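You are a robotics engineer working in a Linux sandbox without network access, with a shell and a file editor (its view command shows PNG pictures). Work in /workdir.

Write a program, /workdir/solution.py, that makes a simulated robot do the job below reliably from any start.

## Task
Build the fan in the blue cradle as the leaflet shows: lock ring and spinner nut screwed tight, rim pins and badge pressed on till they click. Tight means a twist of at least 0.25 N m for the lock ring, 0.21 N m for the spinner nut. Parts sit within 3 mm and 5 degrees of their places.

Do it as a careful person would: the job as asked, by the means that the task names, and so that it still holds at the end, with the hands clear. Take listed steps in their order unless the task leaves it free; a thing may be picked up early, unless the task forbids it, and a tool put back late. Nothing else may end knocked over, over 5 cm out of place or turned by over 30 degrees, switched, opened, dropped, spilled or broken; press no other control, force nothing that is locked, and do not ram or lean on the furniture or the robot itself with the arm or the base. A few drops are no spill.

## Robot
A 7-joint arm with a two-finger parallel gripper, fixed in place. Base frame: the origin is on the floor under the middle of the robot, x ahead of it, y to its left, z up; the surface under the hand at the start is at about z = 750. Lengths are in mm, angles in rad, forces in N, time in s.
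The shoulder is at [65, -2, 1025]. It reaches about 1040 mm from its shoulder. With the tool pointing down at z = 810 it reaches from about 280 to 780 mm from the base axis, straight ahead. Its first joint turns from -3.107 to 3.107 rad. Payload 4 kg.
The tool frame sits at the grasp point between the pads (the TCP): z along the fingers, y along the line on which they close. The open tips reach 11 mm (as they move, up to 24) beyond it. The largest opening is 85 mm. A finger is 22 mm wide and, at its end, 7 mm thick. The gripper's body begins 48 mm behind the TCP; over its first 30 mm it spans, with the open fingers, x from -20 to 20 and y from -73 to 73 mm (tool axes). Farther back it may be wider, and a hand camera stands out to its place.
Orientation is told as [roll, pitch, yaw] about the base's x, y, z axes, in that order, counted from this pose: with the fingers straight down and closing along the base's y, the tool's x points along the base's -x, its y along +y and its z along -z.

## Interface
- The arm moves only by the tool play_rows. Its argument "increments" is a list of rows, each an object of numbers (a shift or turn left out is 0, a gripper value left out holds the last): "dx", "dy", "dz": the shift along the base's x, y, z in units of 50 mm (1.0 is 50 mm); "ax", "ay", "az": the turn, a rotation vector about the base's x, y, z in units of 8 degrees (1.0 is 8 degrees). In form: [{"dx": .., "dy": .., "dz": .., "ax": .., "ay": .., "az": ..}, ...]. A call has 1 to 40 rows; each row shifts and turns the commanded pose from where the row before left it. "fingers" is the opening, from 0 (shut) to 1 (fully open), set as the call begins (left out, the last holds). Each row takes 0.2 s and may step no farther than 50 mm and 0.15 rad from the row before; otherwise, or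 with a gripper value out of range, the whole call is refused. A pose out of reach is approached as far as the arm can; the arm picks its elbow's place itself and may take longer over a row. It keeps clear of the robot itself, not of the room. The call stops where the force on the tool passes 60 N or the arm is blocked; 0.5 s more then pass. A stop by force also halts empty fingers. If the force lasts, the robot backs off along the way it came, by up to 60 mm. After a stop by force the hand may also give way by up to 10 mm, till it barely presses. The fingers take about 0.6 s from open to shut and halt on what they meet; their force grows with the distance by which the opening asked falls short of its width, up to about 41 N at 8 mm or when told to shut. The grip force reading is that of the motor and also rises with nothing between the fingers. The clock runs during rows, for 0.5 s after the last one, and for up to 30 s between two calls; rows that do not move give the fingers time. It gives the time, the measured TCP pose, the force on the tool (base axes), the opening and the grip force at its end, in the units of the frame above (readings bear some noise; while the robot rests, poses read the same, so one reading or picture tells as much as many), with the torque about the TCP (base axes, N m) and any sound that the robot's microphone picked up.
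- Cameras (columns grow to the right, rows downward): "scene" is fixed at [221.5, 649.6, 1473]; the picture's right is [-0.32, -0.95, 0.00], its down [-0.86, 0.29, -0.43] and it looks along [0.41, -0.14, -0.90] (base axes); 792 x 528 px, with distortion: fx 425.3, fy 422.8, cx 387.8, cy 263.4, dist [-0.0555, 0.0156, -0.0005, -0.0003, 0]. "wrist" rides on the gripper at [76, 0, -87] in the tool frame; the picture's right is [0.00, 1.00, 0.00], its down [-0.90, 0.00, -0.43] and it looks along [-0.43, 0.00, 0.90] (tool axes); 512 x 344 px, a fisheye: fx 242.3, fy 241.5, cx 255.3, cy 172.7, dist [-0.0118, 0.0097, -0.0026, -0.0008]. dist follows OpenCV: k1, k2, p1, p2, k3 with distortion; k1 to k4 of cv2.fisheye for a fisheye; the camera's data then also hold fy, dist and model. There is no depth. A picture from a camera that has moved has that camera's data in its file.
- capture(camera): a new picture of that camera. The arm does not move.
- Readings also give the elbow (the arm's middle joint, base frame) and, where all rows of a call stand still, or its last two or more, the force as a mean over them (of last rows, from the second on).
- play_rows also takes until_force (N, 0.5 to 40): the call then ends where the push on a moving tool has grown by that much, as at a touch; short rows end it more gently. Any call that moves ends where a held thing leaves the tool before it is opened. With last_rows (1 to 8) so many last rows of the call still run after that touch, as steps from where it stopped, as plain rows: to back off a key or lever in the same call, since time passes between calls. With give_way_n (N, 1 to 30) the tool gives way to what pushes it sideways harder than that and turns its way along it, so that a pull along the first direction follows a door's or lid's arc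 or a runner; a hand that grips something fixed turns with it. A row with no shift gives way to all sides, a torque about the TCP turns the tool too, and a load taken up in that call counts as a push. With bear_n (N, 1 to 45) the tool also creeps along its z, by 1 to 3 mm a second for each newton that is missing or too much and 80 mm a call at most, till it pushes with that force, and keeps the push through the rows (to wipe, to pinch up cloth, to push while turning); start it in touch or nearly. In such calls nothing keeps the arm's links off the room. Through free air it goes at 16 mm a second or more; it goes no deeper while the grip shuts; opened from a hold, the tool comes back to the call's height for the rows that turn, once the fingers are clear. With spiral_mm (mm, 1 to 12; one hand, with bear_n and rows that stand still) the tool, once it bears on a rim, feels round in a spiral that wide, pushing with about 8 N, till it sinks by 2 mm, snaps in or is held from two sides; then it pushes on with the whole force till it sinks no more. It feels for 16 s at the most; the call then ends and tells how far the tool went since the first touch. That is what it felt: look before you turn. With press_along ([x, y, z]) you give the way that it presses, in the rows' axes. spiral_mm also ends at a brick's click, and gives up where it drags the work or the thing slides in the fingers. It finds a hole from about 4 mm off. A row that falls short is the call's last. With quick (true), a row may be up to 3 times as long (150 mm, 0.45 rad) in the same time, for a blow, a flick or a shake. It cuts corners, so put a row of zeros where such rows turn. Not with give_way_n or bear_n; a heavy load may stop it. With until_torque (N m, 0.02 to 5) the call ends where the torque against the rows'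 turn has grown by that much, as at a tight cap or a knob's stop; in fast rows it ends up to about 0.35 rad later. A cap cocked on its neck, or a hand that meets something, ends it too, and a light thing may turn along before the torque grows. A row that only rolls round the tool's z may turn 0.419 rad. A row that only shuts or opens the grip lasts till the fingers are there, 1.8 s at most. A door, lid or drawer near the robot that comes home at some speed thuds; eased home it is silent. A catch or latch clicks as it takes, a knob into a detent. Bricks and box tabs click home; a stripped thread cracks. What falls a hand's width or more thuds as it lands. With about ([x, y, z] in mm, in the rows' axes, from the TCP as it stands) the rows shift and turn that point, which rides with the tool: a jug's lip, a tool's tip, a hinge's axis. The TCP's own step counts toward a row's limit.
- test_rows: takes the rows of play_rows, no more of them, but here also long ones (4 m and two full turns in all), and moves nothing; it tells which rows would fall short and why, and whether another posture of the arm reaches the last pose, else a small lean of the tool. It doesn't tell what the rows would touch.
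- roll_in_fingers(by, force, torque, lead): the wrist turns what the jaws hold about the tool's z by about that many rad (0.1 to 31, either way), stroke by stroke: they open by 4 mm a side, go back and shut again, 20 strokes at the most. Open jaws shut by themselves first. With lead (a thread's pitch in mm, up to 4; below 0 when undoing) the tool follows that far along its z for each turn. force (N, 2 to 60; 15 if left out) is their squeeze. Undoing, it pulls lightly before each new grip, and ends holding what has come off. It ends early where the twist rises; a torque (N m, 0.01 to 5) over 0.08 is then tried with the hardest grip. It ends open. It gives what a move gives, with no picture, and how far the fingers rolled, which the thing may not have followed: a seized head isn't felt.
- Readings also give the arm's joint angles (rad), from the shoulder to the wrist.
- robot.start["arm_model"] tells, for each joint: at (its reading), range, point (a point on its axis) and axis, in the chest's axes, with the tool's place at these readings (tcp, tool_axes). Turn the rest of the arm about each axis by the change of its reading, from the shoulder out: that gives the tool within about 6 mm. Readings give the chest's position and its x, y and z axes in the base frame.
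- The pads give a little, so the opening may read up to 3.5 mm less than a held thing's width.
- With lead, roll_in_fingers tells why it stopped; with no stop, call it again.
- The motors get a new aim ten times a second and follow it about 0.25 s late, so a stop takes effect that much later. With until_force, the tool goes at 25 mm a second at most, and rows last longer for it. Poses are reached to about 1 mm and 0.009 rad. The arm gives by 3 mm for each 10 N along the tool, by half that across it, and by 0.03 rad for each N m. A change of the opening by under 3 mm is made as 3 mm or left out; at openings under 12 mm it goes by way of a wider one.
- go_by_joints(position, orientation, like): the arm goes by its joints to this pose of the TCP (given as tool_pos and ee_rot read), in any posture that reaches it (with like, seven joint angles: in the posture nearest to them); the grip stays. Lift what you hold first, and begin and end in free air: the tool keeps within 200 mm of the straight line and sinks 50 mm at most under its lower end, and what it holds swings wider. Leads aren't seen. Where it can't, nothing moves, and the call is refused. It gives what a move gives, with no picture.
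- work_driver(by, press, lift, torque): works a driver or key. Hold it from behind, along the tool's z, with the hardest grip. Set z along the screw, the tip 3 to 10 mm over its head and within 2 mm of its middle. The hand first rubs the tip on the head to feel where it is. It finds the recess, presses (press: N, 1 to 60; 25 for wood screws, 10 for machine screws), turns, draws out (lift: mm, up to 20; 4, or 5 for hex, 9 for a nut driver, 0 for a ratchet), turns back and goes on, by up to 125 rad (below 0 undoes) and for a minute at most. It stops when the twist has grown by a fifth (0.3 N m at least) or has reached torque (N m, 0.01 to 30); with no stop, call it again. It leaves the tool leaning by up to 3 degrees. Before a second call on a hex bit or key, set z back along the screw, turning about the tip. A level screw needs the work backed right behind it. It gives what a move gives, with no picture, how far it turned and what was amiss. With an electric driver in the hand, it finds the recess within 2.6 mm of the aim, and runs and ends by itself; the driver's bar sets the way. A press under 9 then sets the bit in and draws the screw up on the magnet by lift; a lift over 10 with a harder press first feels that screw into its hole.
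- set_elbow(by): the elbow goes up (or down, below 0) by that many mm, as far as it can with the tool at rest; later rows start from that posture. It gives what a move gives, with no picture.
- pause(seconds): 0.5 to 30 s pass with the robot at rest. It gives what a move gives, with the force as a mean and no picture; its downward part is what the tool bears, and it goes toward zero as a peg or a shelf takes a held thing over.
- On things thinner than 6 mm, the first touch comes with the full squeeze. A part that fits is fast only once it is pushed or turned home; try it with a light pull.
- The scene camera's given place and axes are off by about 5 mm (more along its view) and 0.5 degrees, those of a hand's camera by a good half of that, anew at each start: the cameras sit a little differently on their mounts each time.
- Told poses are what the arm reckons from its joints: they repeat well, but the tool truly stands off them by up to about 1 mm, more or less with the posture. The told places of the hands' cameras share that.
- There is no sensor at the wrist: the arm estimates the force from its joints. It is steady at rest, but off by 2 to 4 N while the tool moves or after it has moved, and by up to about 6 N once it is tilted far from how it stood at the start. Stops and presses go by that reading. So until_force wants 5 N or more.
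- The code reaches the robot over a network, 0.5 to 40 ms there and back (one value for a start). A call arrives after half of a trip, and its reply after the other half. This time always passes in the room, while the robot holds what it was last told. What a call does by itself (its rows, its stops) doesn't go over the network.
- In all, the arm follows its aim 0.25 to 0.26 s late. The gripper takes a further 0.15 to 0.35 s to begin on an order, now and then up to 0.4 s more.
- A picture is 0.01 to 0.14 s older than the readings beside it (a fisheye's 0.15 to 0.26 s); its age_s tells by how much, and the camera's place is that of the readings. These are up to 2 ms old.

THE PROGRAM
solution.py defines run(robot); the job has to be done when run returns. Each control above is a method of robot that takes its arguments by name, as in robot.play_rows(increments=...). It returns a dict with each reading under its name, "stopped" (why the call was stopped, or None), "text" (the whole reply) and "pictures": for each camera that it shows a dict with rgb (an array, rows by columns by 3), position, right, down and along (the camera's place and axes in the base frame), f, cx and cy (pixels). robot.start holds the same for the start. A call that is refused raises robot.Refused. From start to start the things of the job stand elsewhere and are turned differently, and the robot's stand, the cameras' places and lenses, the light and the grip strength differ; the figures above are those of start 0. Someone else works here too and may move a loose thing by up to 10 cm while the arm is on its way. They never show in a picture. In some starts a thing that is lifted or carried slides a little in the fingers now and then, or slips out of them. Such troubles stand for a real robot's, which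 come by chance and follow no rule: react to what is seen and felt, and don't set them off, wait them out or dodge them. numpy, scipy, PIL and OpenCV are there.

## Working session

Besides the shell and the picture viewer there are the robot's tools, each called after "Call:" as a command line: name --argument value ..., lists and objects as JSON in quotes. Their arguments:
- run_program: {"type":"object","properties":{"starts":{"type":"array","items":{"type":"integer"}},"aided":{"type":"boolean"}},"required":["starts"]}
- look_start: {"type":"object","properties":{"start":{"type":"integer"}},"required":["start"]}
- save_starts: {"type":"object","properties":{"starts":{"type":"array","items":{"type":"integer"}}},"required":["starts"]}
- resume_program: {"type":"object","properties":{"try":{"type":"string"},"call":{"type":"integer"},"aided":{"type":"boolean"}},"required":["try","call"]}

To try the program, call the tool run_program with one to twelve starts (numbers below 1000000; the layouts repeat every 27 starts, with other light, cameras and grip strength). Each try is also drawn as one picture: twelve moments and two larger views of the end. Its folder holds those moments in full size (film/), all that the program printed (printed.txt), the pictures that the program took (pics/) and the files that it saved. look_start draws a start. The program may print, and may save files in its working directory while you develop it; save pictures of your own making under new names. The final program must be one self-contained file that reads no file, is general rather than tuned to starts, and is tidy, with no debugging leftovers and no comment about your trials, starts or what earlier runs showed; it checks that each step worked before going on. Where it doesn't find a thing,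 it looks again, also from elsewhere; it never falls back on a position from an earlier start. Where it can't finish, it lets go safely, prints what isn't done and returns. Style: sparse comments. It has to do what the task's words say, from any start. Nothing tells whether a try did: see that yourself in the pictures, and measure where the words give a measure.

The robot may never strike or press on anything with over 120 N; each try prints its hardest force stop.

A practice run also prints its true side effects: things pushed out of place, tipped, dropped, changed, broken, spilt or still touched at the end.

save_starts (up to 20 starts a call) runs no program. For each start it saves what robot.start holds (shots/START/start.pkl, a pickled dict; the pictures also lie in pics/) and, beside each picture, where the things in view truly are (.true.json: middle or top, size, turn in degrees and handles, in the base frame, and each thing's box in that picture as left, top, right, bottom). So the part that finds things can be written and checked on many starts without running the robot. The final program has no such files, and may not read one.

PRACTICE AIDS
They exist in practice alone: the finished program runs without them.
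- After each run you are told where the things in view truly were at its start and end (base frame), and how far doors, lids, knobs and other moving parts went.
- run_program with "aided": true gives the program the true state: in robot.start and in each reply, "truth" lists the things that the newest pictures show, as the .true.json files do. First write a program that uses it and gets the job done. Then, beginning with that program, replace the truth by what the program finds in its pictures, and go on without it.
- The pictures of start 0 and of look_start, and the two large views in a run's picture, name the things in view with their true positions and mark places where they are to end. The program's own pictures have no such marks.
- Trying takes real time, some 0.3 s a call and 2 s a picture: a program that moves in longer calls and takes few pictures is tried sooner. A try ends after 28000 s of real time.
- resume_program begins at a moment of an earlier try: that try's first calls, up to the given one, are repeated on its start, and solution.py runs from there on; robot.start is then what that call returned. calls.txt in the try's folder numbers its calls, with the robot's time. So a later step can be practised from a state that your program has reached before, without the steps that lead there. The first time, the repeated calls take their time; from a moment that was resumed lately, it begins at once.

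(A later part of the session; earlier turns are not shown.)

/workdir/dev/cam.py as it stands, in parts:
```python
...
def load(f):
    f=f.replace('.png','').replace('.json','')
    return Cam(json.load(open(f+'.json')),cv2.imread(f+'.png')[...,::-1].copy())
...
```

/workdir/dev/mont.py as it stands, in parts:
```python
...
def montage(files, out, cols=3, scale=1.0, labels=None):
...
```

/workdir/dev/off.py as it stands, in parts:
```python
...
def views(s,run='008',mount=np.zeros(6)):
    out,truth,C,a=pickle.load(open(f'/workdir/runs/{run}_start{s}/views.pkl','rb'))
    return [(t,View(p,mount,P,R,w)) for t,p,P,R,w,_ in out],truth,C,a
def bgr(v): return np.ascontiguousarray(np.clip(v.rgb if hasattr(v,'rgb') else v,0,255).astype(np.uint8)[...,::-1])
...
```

```bash
cd /workdir && ls -la . src dev runs && cat src/a_geom.py src/b_arm.py
```

```text
.:
total 60
drwxr-xr-x  9 agent agent  4096 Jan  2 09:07 .
drwxr-xr-x 22 root  root   4096 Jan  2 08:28 ..
drwxr-xr-x  3 agent agent  4096 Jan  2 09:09 dev
drwxr-xr-x  2 agent agent  4096 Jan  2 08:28 pics
drwxr-xr-x 27 agent agent  4096 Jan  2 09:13 runs
drwxr-xr-x 42 agent agent  4096 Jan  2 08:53 shots
-rw-r--r--  1 agent agent 21475 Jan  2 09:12 solution.py
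drwxr-xr-x  2 agent agent  4096 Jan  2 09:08 src
drwxr-xr-x  3 agent agent  4096 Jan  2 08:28 start0
drwxr-xr-x  2 agent agent  4096 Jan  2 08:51 view

dev:
total 72
drwxr-xr-x 3 agent agent  4096 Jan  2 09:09 .
drwxr-xr-x 9 agent agent  4096 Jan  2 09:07 ..
drwxr-xr-x 2 agent agent  4096 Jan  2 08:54 __pycache__
-rw-r--r-- 1 agent agent  1592 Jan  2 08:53 base.py
-rwxr-xr-x 1 agent agent   184 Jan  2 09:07 build.sh
-rw-r--r-- 1 agent agent  3231 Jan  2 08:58 cam.py
-rw-r--r-- 1 agent agent   264 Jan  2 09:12 dbg.py
-rw-r--r-- 1 agent agent  2423 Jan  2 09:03 lay.pkl
-rw-r--r-- 1 agent agent  2460 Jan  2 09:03 lay.py
-rw-r--r-- 1 agent agent 18750 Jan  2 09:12 lib.py
-rw-r--r-- 1 agent agent   414 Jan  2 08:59 meas.py
-rw-r--r-- 1 agent agent   848 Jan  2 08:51 mont.py
-rw-r--r-- 1 agent agent  1343 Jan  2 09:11 off.py
-rw-r--r-- 1 agent agent  2461 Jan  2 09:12 x_collect.py

runs:
total 108
drwxr-xr-x 27 agent agent 4096 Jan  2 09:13 .
drwxr-xr-x  9 agent agent 4096 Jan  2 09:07 ..
drwxr-xr-x  3 agent agent 4096 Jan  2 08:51 002_start1
drwxr-xr-x  4 agent agent 4096 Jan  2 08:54 004_start3
drwxr-xr-x  4 agent agent 4096 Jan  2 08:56 005_start3
drwxr-xr-x  4 agent agent 4096 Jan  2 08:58 006_start3
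drwxr-xr-x  4 agent agent 4096 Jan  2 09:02 007_start3
drwxr-xr-x  4 agent agent 4096 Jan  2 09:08 008_start0
drwxr-xr-x  4 agent agent 4096 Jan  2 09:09 008_start1
drwxr-xr-x  4 agent agent 4096 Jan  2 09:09 008_start11
drwxr-xr-x  4 agent agent 4096 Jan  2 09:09 008_start14
drwxr-xr-x  4 agent agent 4096 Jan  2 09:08 008_start17
drwxr-xr-x  4 agent agent 4096 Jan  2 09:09 008_start21
drwxr-xr-x  4 agent agent 4096 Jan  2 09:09 008_start23
drwxr-xr-x  4 agent agent 4096 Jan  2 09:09 008_start25
drwxr-xr-x  4 agent agent 4096 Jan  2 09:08 008_start26
drwxr-xr-x  4 agent agent 4096 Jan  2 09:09 008_start3
drwxr-xr-x  4 agent agent 4096 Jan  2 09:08 008_start6
drwxr-xr-x  4 agent agent 4096 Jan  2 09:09 008_start8
drwxr-xr-x  4 agent agent 4096 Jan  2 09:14 009_start0
drwxr-xr-x  4 agent agent 4096 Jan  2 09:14 009_start10
drwxr-xr-x  4 agent agent 4096 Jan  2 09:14 009_start14
drwxr-xr-x  4 agent agent 4096 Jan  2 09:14 009_start21
drwxr-xr-x  4 agent agent 4096 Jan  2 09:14 009_start25
drwxr-xr-x  4 agent agent 4096 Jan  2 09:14 009_start26
drwxr-xr-x  4 agent agent 4096 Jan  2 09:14 009_start3
drwxr-xr-x  4 agent agent 4096 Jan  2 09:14 009_start8

src:
total 32
drwxr-xr-x 2 agent agent  4096 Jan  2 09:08 .
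drwxr-xr-x 9 agent agent  4096 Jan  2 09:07 ..
-rw-r--r-- 1 agent agent  1584 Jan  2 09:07 a_geom.py
-rw-r--r-- 1 agent agent  6832 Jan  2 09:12 b_arm.py
-rw-r--r-- 1 agent agent 10334 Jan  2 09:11 c_view.py
"""Builds the desk fan in the blue cradle, step by step as the leaflet shows."""
import cv2
import numpy as np
from scipy import ndimage
from scipy.spatial.transform import Rotation

UP = np.array([0.0, 0.0, 1.0])
DOWN_POSE = np.diag([-1.0, 1.0, -1.0])
LENS = np.array([76.0, 0.0, -87.0])
SIGHT = np.array([-0.429, 0.0, 0.903])
DEG = np.pi / 180
BENCH = 750.0


class Trouble(Exception):
    """A step did not go as planned."""


# ---------------------------------------------------------------- geometry

def vec(*parts):
    return np.hstack(parts).astype(float)


def norm(v):
    return np.linalg.norm(v, axis=-1)


def unit(v):
    return v / np.maximum(norm(v), 1e-9)[..., None]


def wrap(angle, period=2 * np.pi):
    return (angle + period / 2) % period - period / 2


def heading(angle):
    angle = np.asarray(angle, float)
    return np.stack([np.cos(angle), np.sin(angle), np.zeros_like(angle)], -1)


def bearing(v):
    return np.arctan2(v[1], v[0])


def turn(rotvec):
    return cv2.Rodrigues(np.asarray(rotvec, float))[0]


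def rotvec(matrix):
    return Rotation.from_matrix(matrix).as_rotvec()


def spin(angle):
    c, s = np.cos(angle), np.sin(angle)
    return np.array([[c, -s, 0], [s, c, 0], [0, 0, 1.0]])


def attitude(side, lean=0.0):
    """Fingers down with the camera toward `side`; a lean points the fingers that way too."""
    return spin(side + np.pi) @ turn([0, lean, 0]) @ DOWN_POSE


def tip_reach(width):
    """How far the fingertips reach beyond the TCP at this opening."""
    return np.sqrt(57.5 ** 2 - (37 - (85 - width) / 2) ** 2) - 33.4


# ---------------------------------------------------------------- the arm

class Arm:
    """Moves the tool and keeps track of the pose last commanded."""

    def __init__(self, robot):
        self.robot = robot
        model, chest = robot.start["arm_model"], vec(robot.start["chest position"])
        points = np.array(model["point"])
        self.shoulder = chest + vec(points[0, :2], points[1, 2])
        self.links = [norm(points[3] - points[1]), norm(points[5] - points[3]), norm(model["tcp"] - points[5])]
        self.opening = 85.0
        self.heard = ""
        self.note(robot.start)
        self.resync()

    def note(self, reply):
        self.reply = reply
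        self.p = vec(reply["tool_pos"])
        self.R = Rotation.from_euler("xyz", reply["ee_rot"]).as_matrix() @ DOWN_POSE
        self.force = vec(reply.get("mean force", reply["force"]))
        self.width = reply["width"]
        self.heard += reply["text"]
        return reply

    def resync(self):
        self.aim_p, self.aim_R, self.samples = self.p.copy(), self.R.copy(), 1

    @staticmethod
    def rows(p, R, poses):
        rows = []
        for q, Q in poses:
            step = vec((q - p) / 50, rotvec(Q @ R.T) / (8 * DEG))
            rows.append(dict(zip(("dx", "dy", "dz", "ax", "ay", "az"), map(float, step))))
            p, R = q, Q
        return rows

    def play(self, poses, width=None, free=True, **options):
        """Runs through the poses; tells whether the last one was reached without a stop."""
        if width is not None:
            self.opening = float(np.clip(width, 0, 85))
            options["fingers"] = self.opening / 85
        for i in range(0, len(poses), 40):
            part = poses[i:i + 40]
            reply = self.note(self.robot.play_rows(increments=self.rows(self.aim_p, self.aim_R, part), **options))
            if reply["stopped"] or "out of reach" in reply["text"] or "bear_n" in options:
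                self.resync()
                return False
            self.aim_p, self.aim_R = part[-1]
        miss = self.p - self.aim_p
        if free and norm(miss) > 4:
            self.resync()
            return False
        if free:
            self.samples += 1
            share = max(1 / self.samples, 0.1)
            self.aim_p = self.aim_p + share * miss
            self.aim_R = turn(share * rotvec(self.R @ self.aim_R.T)) @ self.aim_R
        return True

    @staticmethod
    def line(p, R, q, Q, step=45.0):
        swing = rotvec(Q @ R.T)
        count = int(max(1, np.ceil(norm(q - p) / step), np.ceil(norm(swing) / 0.14)))
        return [(p + (q - p) * t, turn(swing * t) @ R) for t in np.arange(1, count + 1) / count]

    def move(self, p, R=None, step=45.0, **options):
        R = self.aim_R if R is None else R
        return self.play(self.line(self.aim_p, self.aim_R, vec(p), R, step), **options)

    def shift(self, by, step=45.0, **options):
        return self.move(self.aim_p + by, step=step, **options)

    def settle(self, p, R=None, within=0.45, tries=4):
        """Goes to a pose nearby and corrects till the readings agree."""
        R = self.aim_R if R is None else R
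        self.move(p, R, step=20)
        for _ in range(tries):
            if norm((self.p - p)[:2]) < within and abs(self.p[2] - p[2]) < 2 * within:
                break
            self.move(self.aim_p + 0.9 * (p - self.p), R, free=False)

    def feel(self, by, force=6.0, step=2.0):
        """Moves till something is touched; tells whether it was."""
        by = vec(by)
        return not self.shift(by, step=max(step, norm(by) / 39), until_force=force, free=False)

    def grip(self, width):
        self.play([(self.aim_p, self.aim_R)], width=width, free=False)

    def rest(self, seconds=0.5):
        self.note(self.robot.pause(seconds=seconds))

    def posture(self, p, R):
        """The joint angles for a pose with the elbow straight up, and the wrist's distance."""
        upper, fore, hand = self.links
        d = p - hand * R[:, 2] - self.shoulder
        span = norm(d)
        out = unit(vec(d[:2], 0))
        rise = np.arcsin(d[2] / span) + np.arccos(np.clip((upper ** 2 + span ** 2 - fore ** 2) / (2 * upper * span), -1, 1))
        along = unit(d - upper * (np.cos(rise) * out + np.sin(rise) * UP))
        hinge = np.cross(UP, out)
        under = np.cross(hinge, along)
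        roll = wrap(np.arctan2(R[:, 2] @ hinge, R[:, 2] @ under), np.pi)
        bend = np.arctan2(R[:, 2] @ (np.cos(roll) * under + np.sin(roll) * hinge), R[:, 2] @ along)
        axis = np.cos(roll) * hinge - np.sin(roll) * under
        twist = np.arctan2(axis @ R[:, 0], -axis @ R[:, 1])
        return vec(bearing(out), np.pi / 2 - rise, 0, rise - np.arctan2(along[2], along @ out), -roll, bend, twist), span

    def ease(self, p, R):
        """How comfortably a pose is reached: below 0 it is not, 1 is plenty."""
        q, span = self.posture(p, R)
        skew = 1.0 if abs(q[5] * np.sin(q[4])) < 0.06 else (1.25 - abs(q[4])) / 0.4
        return min(1.0, (sum(self.links[:2]) - 10 - span) / 40, (span - 290) / 50,
                   (1.98 - abs(q[5])) / 0.2, (2.85 - abs(q[6])) / 0.3, skew)

    def swing(self, p, R):
        """Goes to a pose by the joints, ending with the elbow straight up."""
        angles = Rotation.from_matrix(R @ DOWN_POSE).as_euler("xyz")
        try:
            reply = self.note(self.robot.go_by_joints(position=p.tolist(), orientation=angles.tolist(),
                                                      like=self.posture(p, R)[0].tolist()))
        except self.robot.Refused:
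            return False
        self.resync()
        return not reply["stopped"] and norm(self.p - p) < 5

    def polar(self, p, R):
        d = p - self.shoulder
        azimuth = bearing(d)
        local = spin(-azimuth) @ R
        axis = np.cross(-UP, local[:, 2])
        lean = unit(axis) * np.arctan2(norm(axis), -local[2, 2])
        return vec(azimuth, norm(d[:2]), p[2], lean[:2], bearing((turn(-lean) @ local)[:, 0]))

    def from_polar(self, c):
        p = vec(self.shoulder[:2], c[2]) + c[1] * heading(c[0])
        return p, spin(c[0]) @ turn(vec(c[3:5], 0)) @ attitude(c[5])

    def arc(self, p, R, q, Q, step=45.0):
        """A way round the robot's base that keeps the last joint off its stop."""
        a, b = self.polar(p, R), self.polar(q, Q)
        roll = self.reply["joint angles"][6]
        if abs(a[5]) > 2 and abs(roll) > 2 and a[5] * roll < 0:
            a[5] -= 2 * np.pi * np.sign(a[5])
        d = b - a
        length = norm(vec(d[0] * max(a[1], b[1]), d[1:3]))
        swing = abs(d[0] + d[5]) + norm(d[3:5]) + abs(d[0]) * max(norm(a[3:5]), norm(b[3:5]))
        count = int(max(1, np.ceil(length / step), np.ceil(swing / 0.14)))
        return [self.from_polar(a + d * t) for t in np.arange(1, count + 1) / count]
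```

```bash
cd /workdir && cat src/c_view.py dev/build.sh dev/dbg.py dev/off.py dev/x_collect.py
```

```text
# ---------------------------------------------------------------- shapes

def rings(*profile, count=36):
    """Points on circles round the z axis, given as (radius, height)."""
    circle = heading(np.arange(count) * 2 * np.pi / count)
    return np.vstack([circle * r + UP * z for r, z in profile])


def block(xs, ys, zs):
    return np.array([[x, y, z] for x in xs for y in ys for z in zs], float)


def rounded(half_x, half_y, radius, zs):
    corner = rings(*((radius, z) for z in zs), count=24) @ spin(1e-3)
    return corner + np.sign(corner) * vec(half_x - radius, half_y - radius, 0)


def hand_pieces(width):
    """Convex pieces of the gripper that can hide things from its camera, in tool axes."""
    gap, tip = width / 2, tip_reach(width)
    finger = np.vstack([block((-11, 11), (gap, gap + 7.5), (tip,)), block((-11, 11), (gap, gap + 13), (tip - 38,))])
    links = np.vstack([block((-19.5, 19.5), (gap + 1, gap + 26), (tip - 39,)),
                       block((-19.5, 19.5), (6, 52 + gap / 2), (-66,)), block((-19.5, 19.5), (6, 64), (-85,))])
    palm = block((-28, 28), (-32, 32), (-52, -90))
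    return [finger, links, finger * [1, -1, 1], links * [1, -1, 1], palm]


# ---------------------------------------------------------------- pictures

def ramp(x, low, high):
    return np.clip((x - low) / (high - low), 0, 1)


class View:
    """A picture of the hand camera; `mount` corrects the camera's told place and axes."""

    def __init__(self, picture, mount, p, R, width):
        self.rgb = self.balanced(picture["rgb"].astype(np.float32))
        u, _, v = np.linalg.svd(np.array([picture[k] for k in ("right", "down", "along")], float))
        self.told = vec(picture["position"]), u @ v
        self.focal = vec(picture["f"], picture["fy"])
        self.centre = vec(picture["cx"], picture["cy"])
        self.dist = vec(picture["dist"])
        self.p, self.R, self.width = p, R, width
        self.remount(mount)
        self.clear = self.unhidden()
        self.colours = None

    @staticmethod
    def balanced(rgb):
        """Scales the channels so that the green bench always looks the same."""
        r, g, b = np.moveaxis(cv2.blur(rgb, (5, 5)), -1, 0)
        bench = (g > 1.6 * r) & (g > 40) & (b > 0.65 * g) & (b < 1.17 * g)
        if bench.sum() < 2000:
            return rgb
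        bench &= g >= np.percentile(g[bench], 30)
        return rgb * np.float32([57, 135, 125] / np.median(rgb[bench], axis=0))

    def remount(self, mount):
        eye, axes = self.told
        self.eye, self.axes = eye + mount[:3] @ axes, turn(mount[3:]) @ axes

    def unhidden(self):
        rows, columns = self.rgb.shape[:2]
        mask = np.zeros((rows, columns), np.uint8)
        cv2.circle(mask, tuple(int(c) for c in self.centre), int(self.focal[0] * 1.03), 1, -1)
        for piece in hand_pieces(self.width):
            outline = self.outline(piece @ self.R.T + self.p, 3.0)[0]
            cv2.fillPoly(mask, [np.round(self.project(outline) * 8).astype(np.int32)], 0, shift=3)
        return cv2.erode(mask, np.ones((3, 3)), borderValue=0).astype(np.float32)

    def bend(self, theta):
        return np.polyval(vec(self.dist[::-1], 1), theta * theta)

    def project(self, points):
        q = (points - self.eye) @ self.axes.T
        r = np.hypot(q[..., 0], q[..., 1]) + 1e-9
        theta = np.minimum(np.arctan2(r, q[..., 2]), 1.45)
        return q[..., :2] * (theta * self.bend(theta) / r)[..., None] * self.focal + self.centre

    def ray(self, pixels):
        n = (pixels - self.centre) / self.focal
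        theta = bent = norm(n) + 1e-9
        for _ in range(4):
            theta = bent / self.bend(theta)
        return np.concatenate([unit(n) * np.sin(theta)[..., None], np.cos(theta)[..., None]], -1) @ self.axes

    def at_height(self, pixels, z):
        ray = self.ray(pixels)
        return self.eye + ray * ((z - self.eye[2]) / ray[..., 2])[..., None]

    @staticmethod
    def sample(image, pixels):
        flat = pixels.astype(np.float32).reshape(-1, pixels.shape[-2], 2)
        values = cv2.remap(image, flat[..., 0], flat[..., 1], cv2.INTER_LINEAR)
        return values.reshape(pixels.shape[:-1] + image.shape[2:])

    def outline(self, points, spacing):
        """The silhouette of a convex piece: points along it and the planes that touch it there."""
        rays = points - self.eye
        ahead = unit(rays.mean(0))
        side = unit(np.cross(ahead, self.axes[1] + 1e-3))
        flat = rays @ np.array([side, np.cross(ahead, side)]).T / np.maximum(rays @ ahead, 1)[:, None]
        corners = points[cv2.convexHull(np.float32(flat * 1000), returnPoints=False)[:, 0]]
        edges = np.roll(corners, -1, 0) - corners
        planes = unit(np.cross(edges, corners - self.eye))
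        planes *= -np.sign((planes @ ahead).sum())
        seen = norm(np.cross(edges, unit(corners - self.eye)))
        ends = np.cumsum(seen)
        count = max(8, int(ends[-1] / spacing))
        marks = (np.arange(count) + 0.5) * ends[-1] / count
        i = np.searchsorted(ends, marks)
        return corners[i] + edges[i] * (1 - (ends[i] - marks) / seen[i])[:, None], planes[i], planes

    def colour(self, name):
        """How much each pixel looks like the named colour, from 0 to 1."""
        if self.colours is None:
            r, g, b = np.moveaxis(cv2.GaussianBlur(self.rgb, (0, 0), 0.6), -1, 0)
            green, blue, warm = (g - r) / (g + r + 8), (b - g) / (b + g + 8), (r - b) / (r + b + 8)
            plain = ramp(green, 0.26, 0.14) * ramp(warm, 0.3, 0.18) * ramp(blue, 0.14, 0.08)
            self.colours = dict(
                bench=ramp(green, 0.16, 0.3) * ramp(blue, 0.11, 0.05) * ramp(warm, 0, -0.15) * ramp(g, 25, 45),
                blue=ramp(blue, 0.07, 0.13) * ramp(b, 35, 55) * ramp(warm, -0.12, -0.22),
                yellow=ramp(warm, 0.12, 0.35) * ramp(green, -0.25, -0.2) * ramp(r, 35, 60),
                orange=ramp(warm, 0.15, 0.35) * ramp(green, -0.15, -0.2),
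                white=plain * ramp(r, 105, 140),
                dark=np.maximum(plain * ramp(r, 140, 110), ramp(g, 55, 35) * ramp(blue, 0.3, 0.2)))
        return self.colours[name]


# ---------------------------------------------------------------- fitting shapes to pictures

class Piece:
    """A convex piece whose outline is brighter inside than outside in the colour mix `mix`."""

    def __init__(self, points, mix, solid=True, keep=None, weight=1.0):
        self.points, self.solid, self.keep, self.weight = points, solid, keep, weight
        self.mix = None if mix is None else np.float32(unit(vec(mix)))


def edge_matches(view, pieces, p, R, reach):
    """Looks for the picture's edges across the outlines of pieces placed at p, R."""
    spacing = 1.5 * norm(p - view.eye) / view.focal[0]
    outlines = [view.outline(piece.points @ R.T + p, spacing) for piece in pieces]
    steps = np.arange(-reach - 1.5, reach + 1.51, 0.5)
    found = []
    for piece, (points, outward, _) in zip(pieces, outlines):
        if piece.mix is None:
            continue
        pixels = view.project(points)
        normal = unit(view.project(points + 0.1 * outward) - pixels)
        use = view.sample(view.clear, pixels[:, None] + normal[:, None] * np.array([[-1.5], [1.5]])).min(1) > 0.9
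        for other, (_, _, planes) in zip(pieces, outlines):
            if piece.solid and other.solid and other is not piece:
                use &= ((points - view.eye) @ planes.T).max(1) > spacing
        local = (points - p) @ R
        if piece.keep:
            use &= piece.keep(local, outward @ R)
        if not use.any():
            continue
        local, pixels, normal = local[use], pixels[use], normal[use]
        probes = pixels[:, None] + normal[:, None] * steps[:, None]
        slope = -2 * ndimage.gaussian_filter1d(view.sample(view.rgb, probes) @ piece.mix, 1.2, order=1, mode="nearest")
        appeal = slope * view.sample(view.clear, probes) * np.exp(-0.5 * (steps / (reach + 1)) ** 2)
        peak = (slope[:, 3:-3] >= slope[:, 2:-4]) & (slope[:, 3:-3] > slope[:, 4:-2])
        best = np.argmax(appeal[:, 3:-3] * peak, 1) + 3
        each = np.arange(len(best))
        left, top, right = (slope[each, best + k] for k in (-1, 0, 1))
        offset = steps[best] + 0.25 * (left - right) / np.minimum(left - 2 * top + right, -1e-6)
        sure = ramp(top, 3, 12) * peak[each, best - 3]
        found.append(np.column_stack([local, pixels + normal * np.clip(offset, -reach, reach)[:, None], normal,
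                                      sure, np.full(len(best), piece.weight)]))
    return np.vstack(found) if found else np.zeros((0, 9))


def solve(scene, slack, reaches):
    """Finds the values x, each within about its slack, for which scene(x) fits the pictures.

    scene(x) lists (view, pieces, p, R). Also gives the share of the outlines that was found.
    """
    slack = vec(slack)
    x = np.zeros(len(slack))
    free = np.flatnonzero(slack)

    def misses(x):
        return np.concatenate([((view.project(m[:, :3] @ R.T + p) - m[:, 3:5]) * m[:, 5:7]).sum(1)
                               for (view, _, p, R), m in zip(scene(x), matches)])

    for reach in reaches:
        matches = [edge_matches(*item, reach) for item in scene(x)]
        sure, weight = np.vstack(matches)[:, 7:].T
        if len(sure) < 8:
            return x, 0.0
        miss = misses(x)
        slopes = np.stack([(misses(x + 1e-3 * slack * (np.arange(len(x)) == i)) - miss) / 1e-3 for i in free], 1)
        step = np.zeros(len(free))
        for scale in (0.7 * reach, 0.35 * reach, 0.2 * reach):
            w = 2 * sure * weight / (1 + ((miss + slopes @ step) / max(scale, 0.4)) ** 2) ** 2
            step = -np.linalg.solve(slopes.T * w @ slopes + np.eye(len(free)), slopes.T * w @ miss + x[free] / slack[free])
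        x[free] += step * slack[free]
    return x, float(np.average(sure * (np.abs(misses(x)) < 0.9), weights=weight))


def fit(views, pieces, p, R, slack, reaches=(6, 4, 3, 2, 2), axes=None):
    """Fits a thing's pose; slack gives three shifts and three turns along `axes`."""
    axes = np.eye(3) if axes is None else axes

    def pose(x):
        return p + axes @ x[:3], turn(axes @ x[3:]) @ R

    x, quality = solve(lambda x: [(view, pieces, *pose(x)) for view in views], slack, reaches)
    return (*pose(x), quality)
#!/bin/bash
# usage: build.sh [experiment.py]
cd /workdir
cat src/*.py > dev/lib.py
if [ -n "$1" ]; then cat src/*.py dev/dbg.py "$1" > solution.py; else cp dev/lib.py solution.py; fi


# ==== dev helpers
import pickle as _pk, time as _time
np.set_printoptions(precision=2, suppress=True, linewidth=200)
_LOG = open('log.txt', 'w')
def log(*a):
    print(*a, file=_LOG, flush=True)
def dump(name, obj):
    _pk.dump(obj, open(name + '.pkl', 'wb'))
import sys,pickle,glob,json; sys.path.insert(0,'/workdir/dev')
from lib import *
from mont import montage
np.set_printoptions(precision=2,suppress=True,linewidth=200)
def views(s,run='008',mount=np.zeros(6)):
    out,truth,C,a=pickle.load(open(f'/workdir/runs/{run}_start{s}/views.pkl','rb'))
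    return [(t,View(p,mount,P,R,w)) for t,p,P,R,w,_ in out],truth,C,a
def bgr(v): return np.ascontiguousarray(np.clip(v.rgb if hasattr(v,'rgb') else v,0,255).astype(np.uint8)[...,::-1])
S8=[0, 1, 3, 6, 8, 11, 14, 17, 21, 23, 25, 26]
def draw(view,items,scale=3,box=None,show_mask=False):
    im=bgr(view)
    if show_mask: im=(im*(0.6+0.4*view.clear[...,None])+np.array([60,0,60])*(1-view.clear[...,None])).astype(np.uint8)
    im=cv2.resize(im,None,fx=scale,fy=scale,interpolation=cv2.INTER_CUBIC)
    allp=[]
    for pieces,p,R in items:
        m=edge_matches(view,pieces,p,R,2)
        px=view.project(m[:,:3]@R.T+p); allp.append(px)
        for a,b in zip(px,m):
            ok=b[7]>.5 and abs((a-b[3:5])@b[5:7])<.9
            cv2.circle(im,tuple(np.round(((a+.5)*scale-.5)*8).astype(int)),8,(0,0,255) if ok else (255,0,255),-1,cv2.LINE_AA,3)
    if box:
        px=np.vstack(allp); c=(px.min(0)+px.max(0))/2 if len(px) else view.project(items[0][1])
        im=cv2.getRectSubPix(im,(box,box),tuple(((c+.5)*scale).astype(float)))
    return im
def run(robot):
    arm = Arm(robot); out = []
    truth = robot.start['truth']
    lay = _pk.load(open('/workdir/dev/lay.pkl', 'rb'))
    motor = [t for t in truth if t['name'] == 'fan motor'][0]['centre']
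    import json
    best = min(lay, key=lambda s: norm(vec([t for t in json.load(open(f'/workdir/shots/{s}/pics/000_scene.true.json'))['things'] if t['name'] == 'fan motor'][0]['centre']) - motor))
    C, a = lay[best]; C = vec(C, BENCH); a = a * DEG
    def go(p, R, joints=True):
        t = arm.reply['time']
        ok = arm.swing(p, R) if joints else arm.move(p, R)
        log(ok, joints, arm.p, (arm.p - p).round(1), arm.posture(p, R)[0], arm.reply['joint angles'], round(arm.ease(p, R), 2), round(arm.reply['time'] - t, 1))
        if not ok or len(out) == 0: log(arm.reply['text'])
    def shot(tag):
        arm.rest(0.5)
        d = robot.capture(camera='wrist')
        out.append((tag, d['pictures']['wrist'], arm.p, arm.R, arm.width, d['truth']))
    for az in (55, 5):
        go(*arm.from_polar(vec(az * DEG, 470, 1080, 0, -0.5, 0))); shot('sweep')
    U, V = heading(a), heading(a + np.pi / 2)
    def over(target, height, side):
        R = attitude(side, 25.4 * DEG)
        return target + UP * height - R @ LENS, R
    for v in (350, 0, -350):
        t = C + V * v + U * 20
        go(*over(t, 400, a)); shot('over')
    mid = C - 72 * U; az = bearing(mid - arm.shoulder)
    for psi in (-140, -47, 47, 140):
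        go(mid + UP * 165, attitude(az + psi * DEG)); shot('cal')
    go(mid + 90 * V + UP * 165, attitude(a + 70 * DEG, 20 * DEG)); shot('cal')
    go(mid - 90 * V + UP * 165, attitude(a - 70 * DEG, 20 * DEG)); shot('cal')
    for w in (50, 28, 13):
        arm.grip(w); shot('hand')
    arm.grip(85)
    k = 0
    for t in sorted(truth, key=lambda t: bearing(t['centre'])):
        if t['name'] == 'leaflet': continue
        if t['name'] == 'rim pin':
            k += 1
            if k % 3 and t['tilt'] == 90: continue
        c = vec(t['centre'][:2], t['foot_top_z'][1] + 45)
        near_motor = norm(c[:2] - motor[:2]) < 130
        if near_motor: c[2] = max(c[2], 900)
        az = bearing(c - arm.shoulder)
        for lean in (0, 10, 20, 30, 40, 45):
            R = attitude(az + (0.8 if lean == 0 else 0), lean * DEG)
            if arm.ease(vec(c[:2], 940), R) > 0.2: break
        go(vec(c[:2], 940), R); go(c, R, False); shot(t['name']); go(vec(c[:2], 940), R, False)
    dump('views', (out, truth, C, a))
```

```bash
cd /workdir && cat runs/009_start0/log.txt | cut -c1-260 | head -60; ls runs/009_start0; cat dev/mont.py; python -c "
import pickle
out,truth,C,a=pickle.load(open('runs/009_start0/views.pkl','rb'))
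for t in truth: print(t)
"
```

```text
True True [ 329.8  385.  1080.3] [ 0.1 -0.   0.3] [ 0.96  0.05  0.    1.82 -0.    0.77 -0.  ] [1.058, 0.051, 0.108, 1.82, -0.012, 0.773, 0.016] 1.0 6.1
time: 6.1
tool_pos: [329.8, 385.0, 1080.3]
ee_rot: [0.002, 0.497, -2.182]
force: [-2.0, 1.0, 0.3]
wrist_torque: [-0.12, -0.33, -0.11]
width: 85.1
grip_force: 0.1
joint angles: [1.058, 0.051, 0.108, 1.82, -0.012, 0.773, 0.016]
elbow: [75.0, 16.0, 1445.1]
chest position: [0.1, -0.0, 1025.0]
chest axes: [[1.0, 0.0, 0.0], [0.0, 1.0, 0.0], [0.0, 0.0, 1.0]]
True True [ 528.2   40.8 1079.8] [-0.1 -0.2 -0.2] [ 0.09  0.05  0.    1.82 -0.    0.77 -0.  ] [0.218, 0.049, 0.141, 1.822, -0.014, 0.773, 0.019] 1.0 3.2
True True [ 299.6  494.3 1038. ] [-0.5  0.4 -0.8] [ 1.22  0.31  0.    1.6   0.24  0.83 -0.55] [1.203, 0.318, -0.023, 1.6, 0.26, 0.838, -0.565] 1.0 3.2
True True [ 549.5  247.9 1038.9] [-0.  -0.5  0.1] [ 0.37  0.31  0.    1.61 -0.24  0.83  0.55] [0.337, 0.318, -0.042, 1.597, -0.218, 0.838, 0.534] 1.0 3.9
True True [ 799.1    2.4 1039.1] [ 0.1 -0.5  0.3] [-0.14  0.95  0.    0.47 -0.35  1.45  0.93] [-0.155, 0.956, -0.054, 0.454, -0.309, 1.464, 0.918] 0.25 3.6
True True [506.9 205.2 915.6] [-0.1  0.   0.6] [ 0.43  0.55  0.    1.55 -0.    1.04 -2.44] [0.447, 0.548, 0.03, 1.552, -0.017, 1.038, -2.428] 1.0 10.3
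True True [507.1 205.6 915.3] [0.1 0.4 0.3] [ 0.43  0.55  0.    1.55 -0.    1.04 -0.82] [0.431, 0.553, 0.005, 1.545, -0.002, 1.047, -0.822] 1.0 5.3
True True [506.5 205.  915.1] [-0.5 -0.2  0.1] [ 0.43  0.55  0.    1.55 -0.    1.04  0.82] [0.415, 0.552, -0.023, 1.55, 0.019, 1.042, 0.808] 1.0 5.4
True True [507.1 205.4 915.2] [0.1 0.2 0.2] [ 0.43  0.55  0.    1.55 -0.    1.04  2.44] [0.389, 0.553, -0.059, 1.548, 0.035, 1.04, 2.421] 1.0 5.4
True True [442.5 268.5 914.8] [-0.4  0.2 -0.2] [ 0.38  0.52  0.    1.68 -0.42  1.    1.87] [0.401, 0.515, 0.03, 1.684, -0.431, 1.012, 1.88] 1.0 2.2
True True [570.8 142.6 914.7] [-0.3  0.5 -0.3] [ 0.42  0.5   0.    1.71  0.39  0.73 -1.12] [0.435, 0.503, 0.021, 1.707, 0.379, 0.731, -1.1] 1.0 9.3
True True [747.9   5.8 939.1] [-0.1 -0.2 -0.9] [ 0.01  0.88  0.    0.85 -0.    1.24  0.  ] [-0.005, 0.88, -0.03, 0.846, 0.024, 1.241, -0.007] 1.0 3.9
True False [748.5   6.4 860. ] [0.5 0.4 1. ] [ 0.01  0.94  0.    0.99 -0.    1.04  0.  ] [-0.005, 0.941, -0.028, 0.983, 0.026, 1.045, -0.01] 1.0 1.0
True False [748.2   6.1 940.1] [0.2 0.1 0.1] [ 0.01  0.88  0.    0.85 -0.    1.24  0.  ] [-0.003, 0.88, -0.028, 0.845, 0.023, 1.243, -0.007] 1.0 1.1
True True [645.5 136.2 939.6] [ 0.5  0.2 -0.4] [ 0.23  0.78  0.    1.04 -0.    1.33  0.8 ] [0.215, 0.784, -0.023, 1.026, 0.016, 1.335, 0.794] 1.0 3.0
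True False [644.4 135.8 817.9] [-0.6 -0.2  0.9] [ 0.23  0.9   0.    1.2  -0.    1.04  0.8 ] [0.211, 0.899, -0.03, 1.208, 0.024, 1.035, 0.787] 1.0 1.1
True False [644.8 135.4 940. ] [-0.2 -0.6  0. ] [ 0.23  0.78  0.    1.04 -0.    1.33  0.8 ] [0.208, 0.775, -0.038, 1.04, 0.026, 1.323, 0.789] 1.0 1.2
True True [524.8 110.5 940.3] [-0.2 -0.5  0.3] [ 0.23  0.49  0.    1.56 -0.    1.09  0.8 ] [0.213, 0.49, -0.026, 1.564, 0.012, 1.084, 0.789] 1.0 2.0
True False [525.6 111.5 804.9] [ 0.6  0.5 -0.1] [ 0.23  0.69  0.    1.72 -0.    0.73  0.8 ] [0.211, 0.695, -0.031, 1.714, 0.028, 0.735, 0.782] 1.0 1.3
True False [524.7 111.5 940.7] [-0.3  0.5  0.7] [ 0.23  0.49  0.    1.56 -0.    1.09  0.8 ] [0.222, 0.494, -0.014, 1.559, 0.005, 1.089, 0.801] 1.0 1.5
True True [831.1 181.9 939.9] [ 0.1 -0.1 -0.1] [ 0.23  1.08  0.    0.46 -0.    1.25  0.  ] [0.23, 1.08, 0.007, 0.466, -0.007, 1.244, 0.003] 0.22 3.5
True False [832.  182.7 811.6] [1.  0.7 2.6] [ 0.23  1.16  0.    0.71 -0.    0.92  0.  ] [0.232, 1.162, 0.005, 0.698, -0.005, 0.932, 0.003] 0.87 1.1
True False [830.2 181.5 938.7] [-0.8 -0.5 -1.3] [ 0.23  1.08  0.    0.46 -0.    1.25  0.  ] [0.23, 1.087, 0.007, 0.452, -0.007, 1.257, 0.003] 0.22 1.2
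True True [450.4 171.1 940.1] [-0.6  0.1  0.1] [ 0.41  0.39  0.    1.74 -0.    1.02  0.8 ] [0.372, 0.389, -0.052, 1.733, 0.023, 1.021, 0.782] 1.0 3.9
True False [451.8 170.6 808.4] [ 0.8 -0.4  0.4] [ 0.41  0.61  0.    1.9  -0.    0.64  0.8 ] [0.391, 0.609, -0.023, 1.892, 0.021, 0.644, 0.785] 1.0 1.1
True False [451.5 171.1 940. ] [0.5 0.1 0. ] [ 0.41  0.39  0.    1.74 -0.    1.02  0.8 ] [0.377, 0.387, -0.044, 1.737, 0.019, 1.012, 0.787] 1.0 1.3
True True [633.  340.5 939.7] [ 0.   0.5 -0.3] [ 0.54  0.99  0.    0.6  -0.    1.55  0.8 ] [0.527, 1.0, -0.028, 0.583, 0.024, 1.564, 0.794] 0.56 3.6
True False [632.4 339.4 921.3] [-0.6 -0.6  0.3] [ 0.54  0.99  0.    0.65 -0.    1.49  0.8 ] [0.524, 0.983, -0.03, 0.675, 0.026, 1.475, 0.794] 0.7 0.7
True False [633.5 339.4 939.9] [ 0.5 -0.6 -0.1] [ 0.54  0.99  0.    0.6  -0.    1.55  0.8 ] [0.522, 0.993, -0.033, 0.595, 0.023, 1.553, 0.798] 0.56 0.7
True True [484.7 340.3 940.7] [-0.3  0.3  0.7] [ 0.67  0.64  0.    1.3  -0.    1.2   0.8 ] [0.653, 0.639, -0.038, 1.3, 0.026, 1.201, 0.78] 1.0 2.6
True False [485.2 339.8 807.3] [ 0.2 -0.2 -0.7] [ 0.67  0.8   0.    1.46 -0.    0.88  0.8 ] [0.661, 0.801, -0.019, 1.461, 0.019, 0.878, 0.785] 1.0 1.2
True False [485.1 339.9 938.7] [ 0.1 -0.1 -1.3] [ 0.67  0.64  0.    1.3  -0.    1.2   0.8 ] [0.649, 0.644, -0.04, 1.299, 0.024, 1.203, 0.791] 1.0 1.9
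True True [548.8 591.9 940.1] [-0.2 -0.1  0.1] [ 0.88  0.98  0.    0.69 -0.    1.13 -0.  ] [0.881, 0.981, 0.005, 0.677, -0.003, 1.136, 0.002] 0.8 3.7
True False [549.6 592.5 819.3] [0.6 0.5 2.3] [ 0.88  1.08  0.    0.88 -0.    0.84 -0.  ] [0.874, 1.07, -0.003, 0.887, -0.002, 0.827, 0.003] 1.0 1.1
True False [548.8 590.8 938.7] [-0.2 -1.2 -1.3] [ 0.88  0.98  0.    0.69 -0.    1.13 -0.  ] [0.876, 0.976, -0.005, 0.696, 0.003, 1.121, 0.0] 0.8 1.2
True True [306.4 425.8 940.6] [-0.6 -0.2  0.6] [ 1.05  0.52  0.    1.51 -0.    1.11  0.8 ] [1.016, 0.524, -0.045, 1.508, 0.028, 1.11, 0.782] 1.0 3.0
True False [307.9 426.1 838.9] [ 0.9  0.1 -0.1] [ 1.05  0.66  0.    1.64 -0.    0.84  0.8 ] [1.023, 0.661, -0.026, 1.634, 0.014, 0.848, 0.787] 1.0 1.1
True False [307.1 426.3 939.4] [ 0.1  0.3 -0.6] [ 1.05  0.52  0.    1.51 -0.    1.11  0.8 ] [1.012, 0.531, -0.045, 1.499, 0.021, 1.119, 0.787] 1.0 1.3
True True [328.2 650.  940.5] [0.2 0.  0.5] [ 1.18  0.93  0.    0.75 -0.    1.29 -0.  ] [1.176, 0.925, -0.005, 0.749, 0.005, 1.292, 0.002] 0.99 3.0
True False [328.3 650.1 806.1] [0.3 0.1 0.1] [ 1.18  1.04  0.    0.95 -0.    0.98 -0.  ] [1.173, 1.038, -0.012, 0.953, 0.012, 0.976, -0.003] 1.0 1.9
True False [327.9 650.4 938.8] [-0.1  0.4 -1.2] [ 1.18  0.93  0.    0.75 -0.    1.29 -0.  ] [1.171, 0.929, -0.019, 0.749, 0.016, 1.288, -0.003] 0.99 1.9
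calls.txt
film
film.png
log.txt
pics
printed.txt
solution.py
views.pkl
import sys, cv2, numpy as np
def montage(files, out, cols=3, scale=1.0, labels=None):
    ims=[]
    for i,f in enumerate(files):
        im=cv2.imread(f) if isinstance(f,str) else f.copy()
        if scale!=1: im=cv2.resize(im,None,fx=scale,fy=scale,interpolation=cv2.INTER_AREA if scale<1 else cv2.INTER_CUBIC)
        lab=labels[i] if labels else (f[-34:] if isinstance(f,str) else str(i))
        cv2.putText(im,str(lab),(3,14),0,0.45,(0,0,255),1)
        ims.append(im)
    h=max(i.shape[0] for i in ims); w=max(i.shape[1] for i in ims)
    rows=(len(ims)+cols-1)//cols
    M=np.zeros((rows*h,cols*w,3),np.uint8)
    for k,im in enumerate(ims):
        M[k//cols*h:k//cols*h+im.shape[0],k%cols*w:k%cols*w+im.shape[1]]=im
    cv2.imwrite(out,M)
if __name__=='__main__':
    montage(sys.argv[4:],sys.argv[1],int(sys.argv[2]),float(sys.argv[3]))
{'name': 'fan motor', 'centre': [633.0, 340.0, 813.0], 'size': [56.0, 50.0, 126.0], 'yaw': -141.0, 'tilt': 0, 'foot_top_z': [750.0, 876.0]}
{'name': 'dished rear guard', 'centre': [307.0, 426.0, 772.0], 'size': [246.0, 225.0, 44.0], 'yaw': -44.0, 'tilt': 0, 'foot_top_z': [750.0, 794.0]}
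{'name': 'shaft collar', 'centre': [525.0, 111.0, 755.0], 'size': [18.0, 17.0, 10.0], 'yaw': -116.0, 'tilt': 0, 'foot_top_z': [750.0, 760.0]}
{'name': 'small impeller', 'centre': [549.0, 592.0, 761.0], 'size': [162.0, 164.0, 22.0], 'yaw': -59.0, 'tilt': 0, 'foot_top_z': [750.0, 772.0]}
{'name': 'small front guard', 'centre': [748.0, 6.0, 782.0], 'size': [244.0, 219.0, 64.0], 'yaw': -40.0, 'tilt': 0, 'foot_top_z': [750.0, 814.0]}
{'name': 'lock ring', 'centre': [831.0, 182.0, 757.0], 'size': [50.0, 50.0, 14.0], 'yaw': -7.0, 'tilt': 0, 'foot_top_z': [750.0, 764.0]}
{'name': 'spinner nut', 'centre': [645.0, 136.0, 761.0], 'size': [30.0, 29.0, 22.0], 'yaw': -137.0, 'tilt': 0, 'foot_top_z': [750.0, 772.0]}
{'name': 'centre badge', 'centre': [328.0, 650.0, 755.0], 'size': [42.0, 40.0, 11.0], 'yaw': -169.0, 'tilt': 0, 'foot_top_z': [750.0, 761.0]}
{'name': 'rim pin', 'centre': [485.0, 340.0, 756.0], 'size': [13.0, 13.0, 22.0], 'yaw': 3.0, 'tilt': 90, 'foot_top_z': [750.0, 763.0]}
{'name': 'rim pin', 'centre': [451.0, 171.0, 756.0], 'size': [13.0, 13.0, 22.0], 'yaw': -159.0, 'tilt': 90, 'foot_top_z': [750.0, 763.0]}
{'name': 'rim pin', 'centre': [434.0, 241.0, 756.0], 'size': [13.0, 13.0, 22.0], 'yaw': -93.0, 'tilt': 90, 'foot_top_z': [750.0, 763.0]}
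{'name': 'rim pin', 'centre': [499.0, 163.0, 756.0], 'size': [13.0, 13.0, 22.0], 'yaw': -110.0, 'tilt': 90, 'foot_top_z': [750.0, 763.0]}
{'name': 'rim pin', 'centre': [356.0, 231.0, 756.0], 'size': [13.0, 13.0, 22.0], 'yaw': -62.0, 'tilt': 90, 'foot_top_z': [750.0, 763.0]}
{'name': 'rim pin', 'centre': [703.0, 188.0, 756.0], 'size': [13.0, 13.0, 22.0], 'yaw': 32.0, 'tilt': 90, 'foot_top_z': [750.0, 763.0]}
```

View /workdir/start0/pics/000_scene.png

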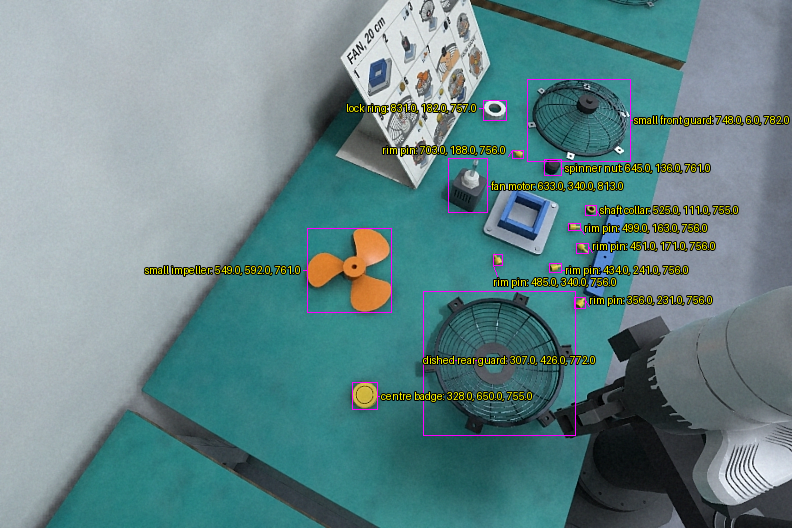

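```bash
cd /workdir && cat > dev/t1.py <<'EOF'
from off import *
vs,truth,C,a=views(0,'009')
print([t for t,_ in vs])
montage([bgr(v) for t,v in vs[:14]],'view/a.png',4,0.9,[t for t,_ in vs])
montage([bgr(v) for t,v in vs[14:]],'view/b.png',4,0.9,[t for t,_ in vs[14:]])
EOF
cd dev && python t1.py 2>&1 | tail -3; cd ..; ls view | head -50
```

```text
['sweep', 'sweep', 'over', 'over', 'over', 'cal', 'cal', 'cal', 'cal', 'cal', 'cal', 'hand', 'hand', 'hand', 'small front guard', 'spinner nut', 'shaft collar', 'lock ring', 'rim pin', 'fan motor', 'rim pin', 'small impeller', 'dished rear guard', 'centre badge']
m1.png
m2.png
```

```bash
cd /workdir && sed -i "s#'view/#'/workdir/view/#g" dev/t1.py && python dev/t1.py >/dev/null; ls view
```

```text
a.png
b.png
m1.png
m2.png
```

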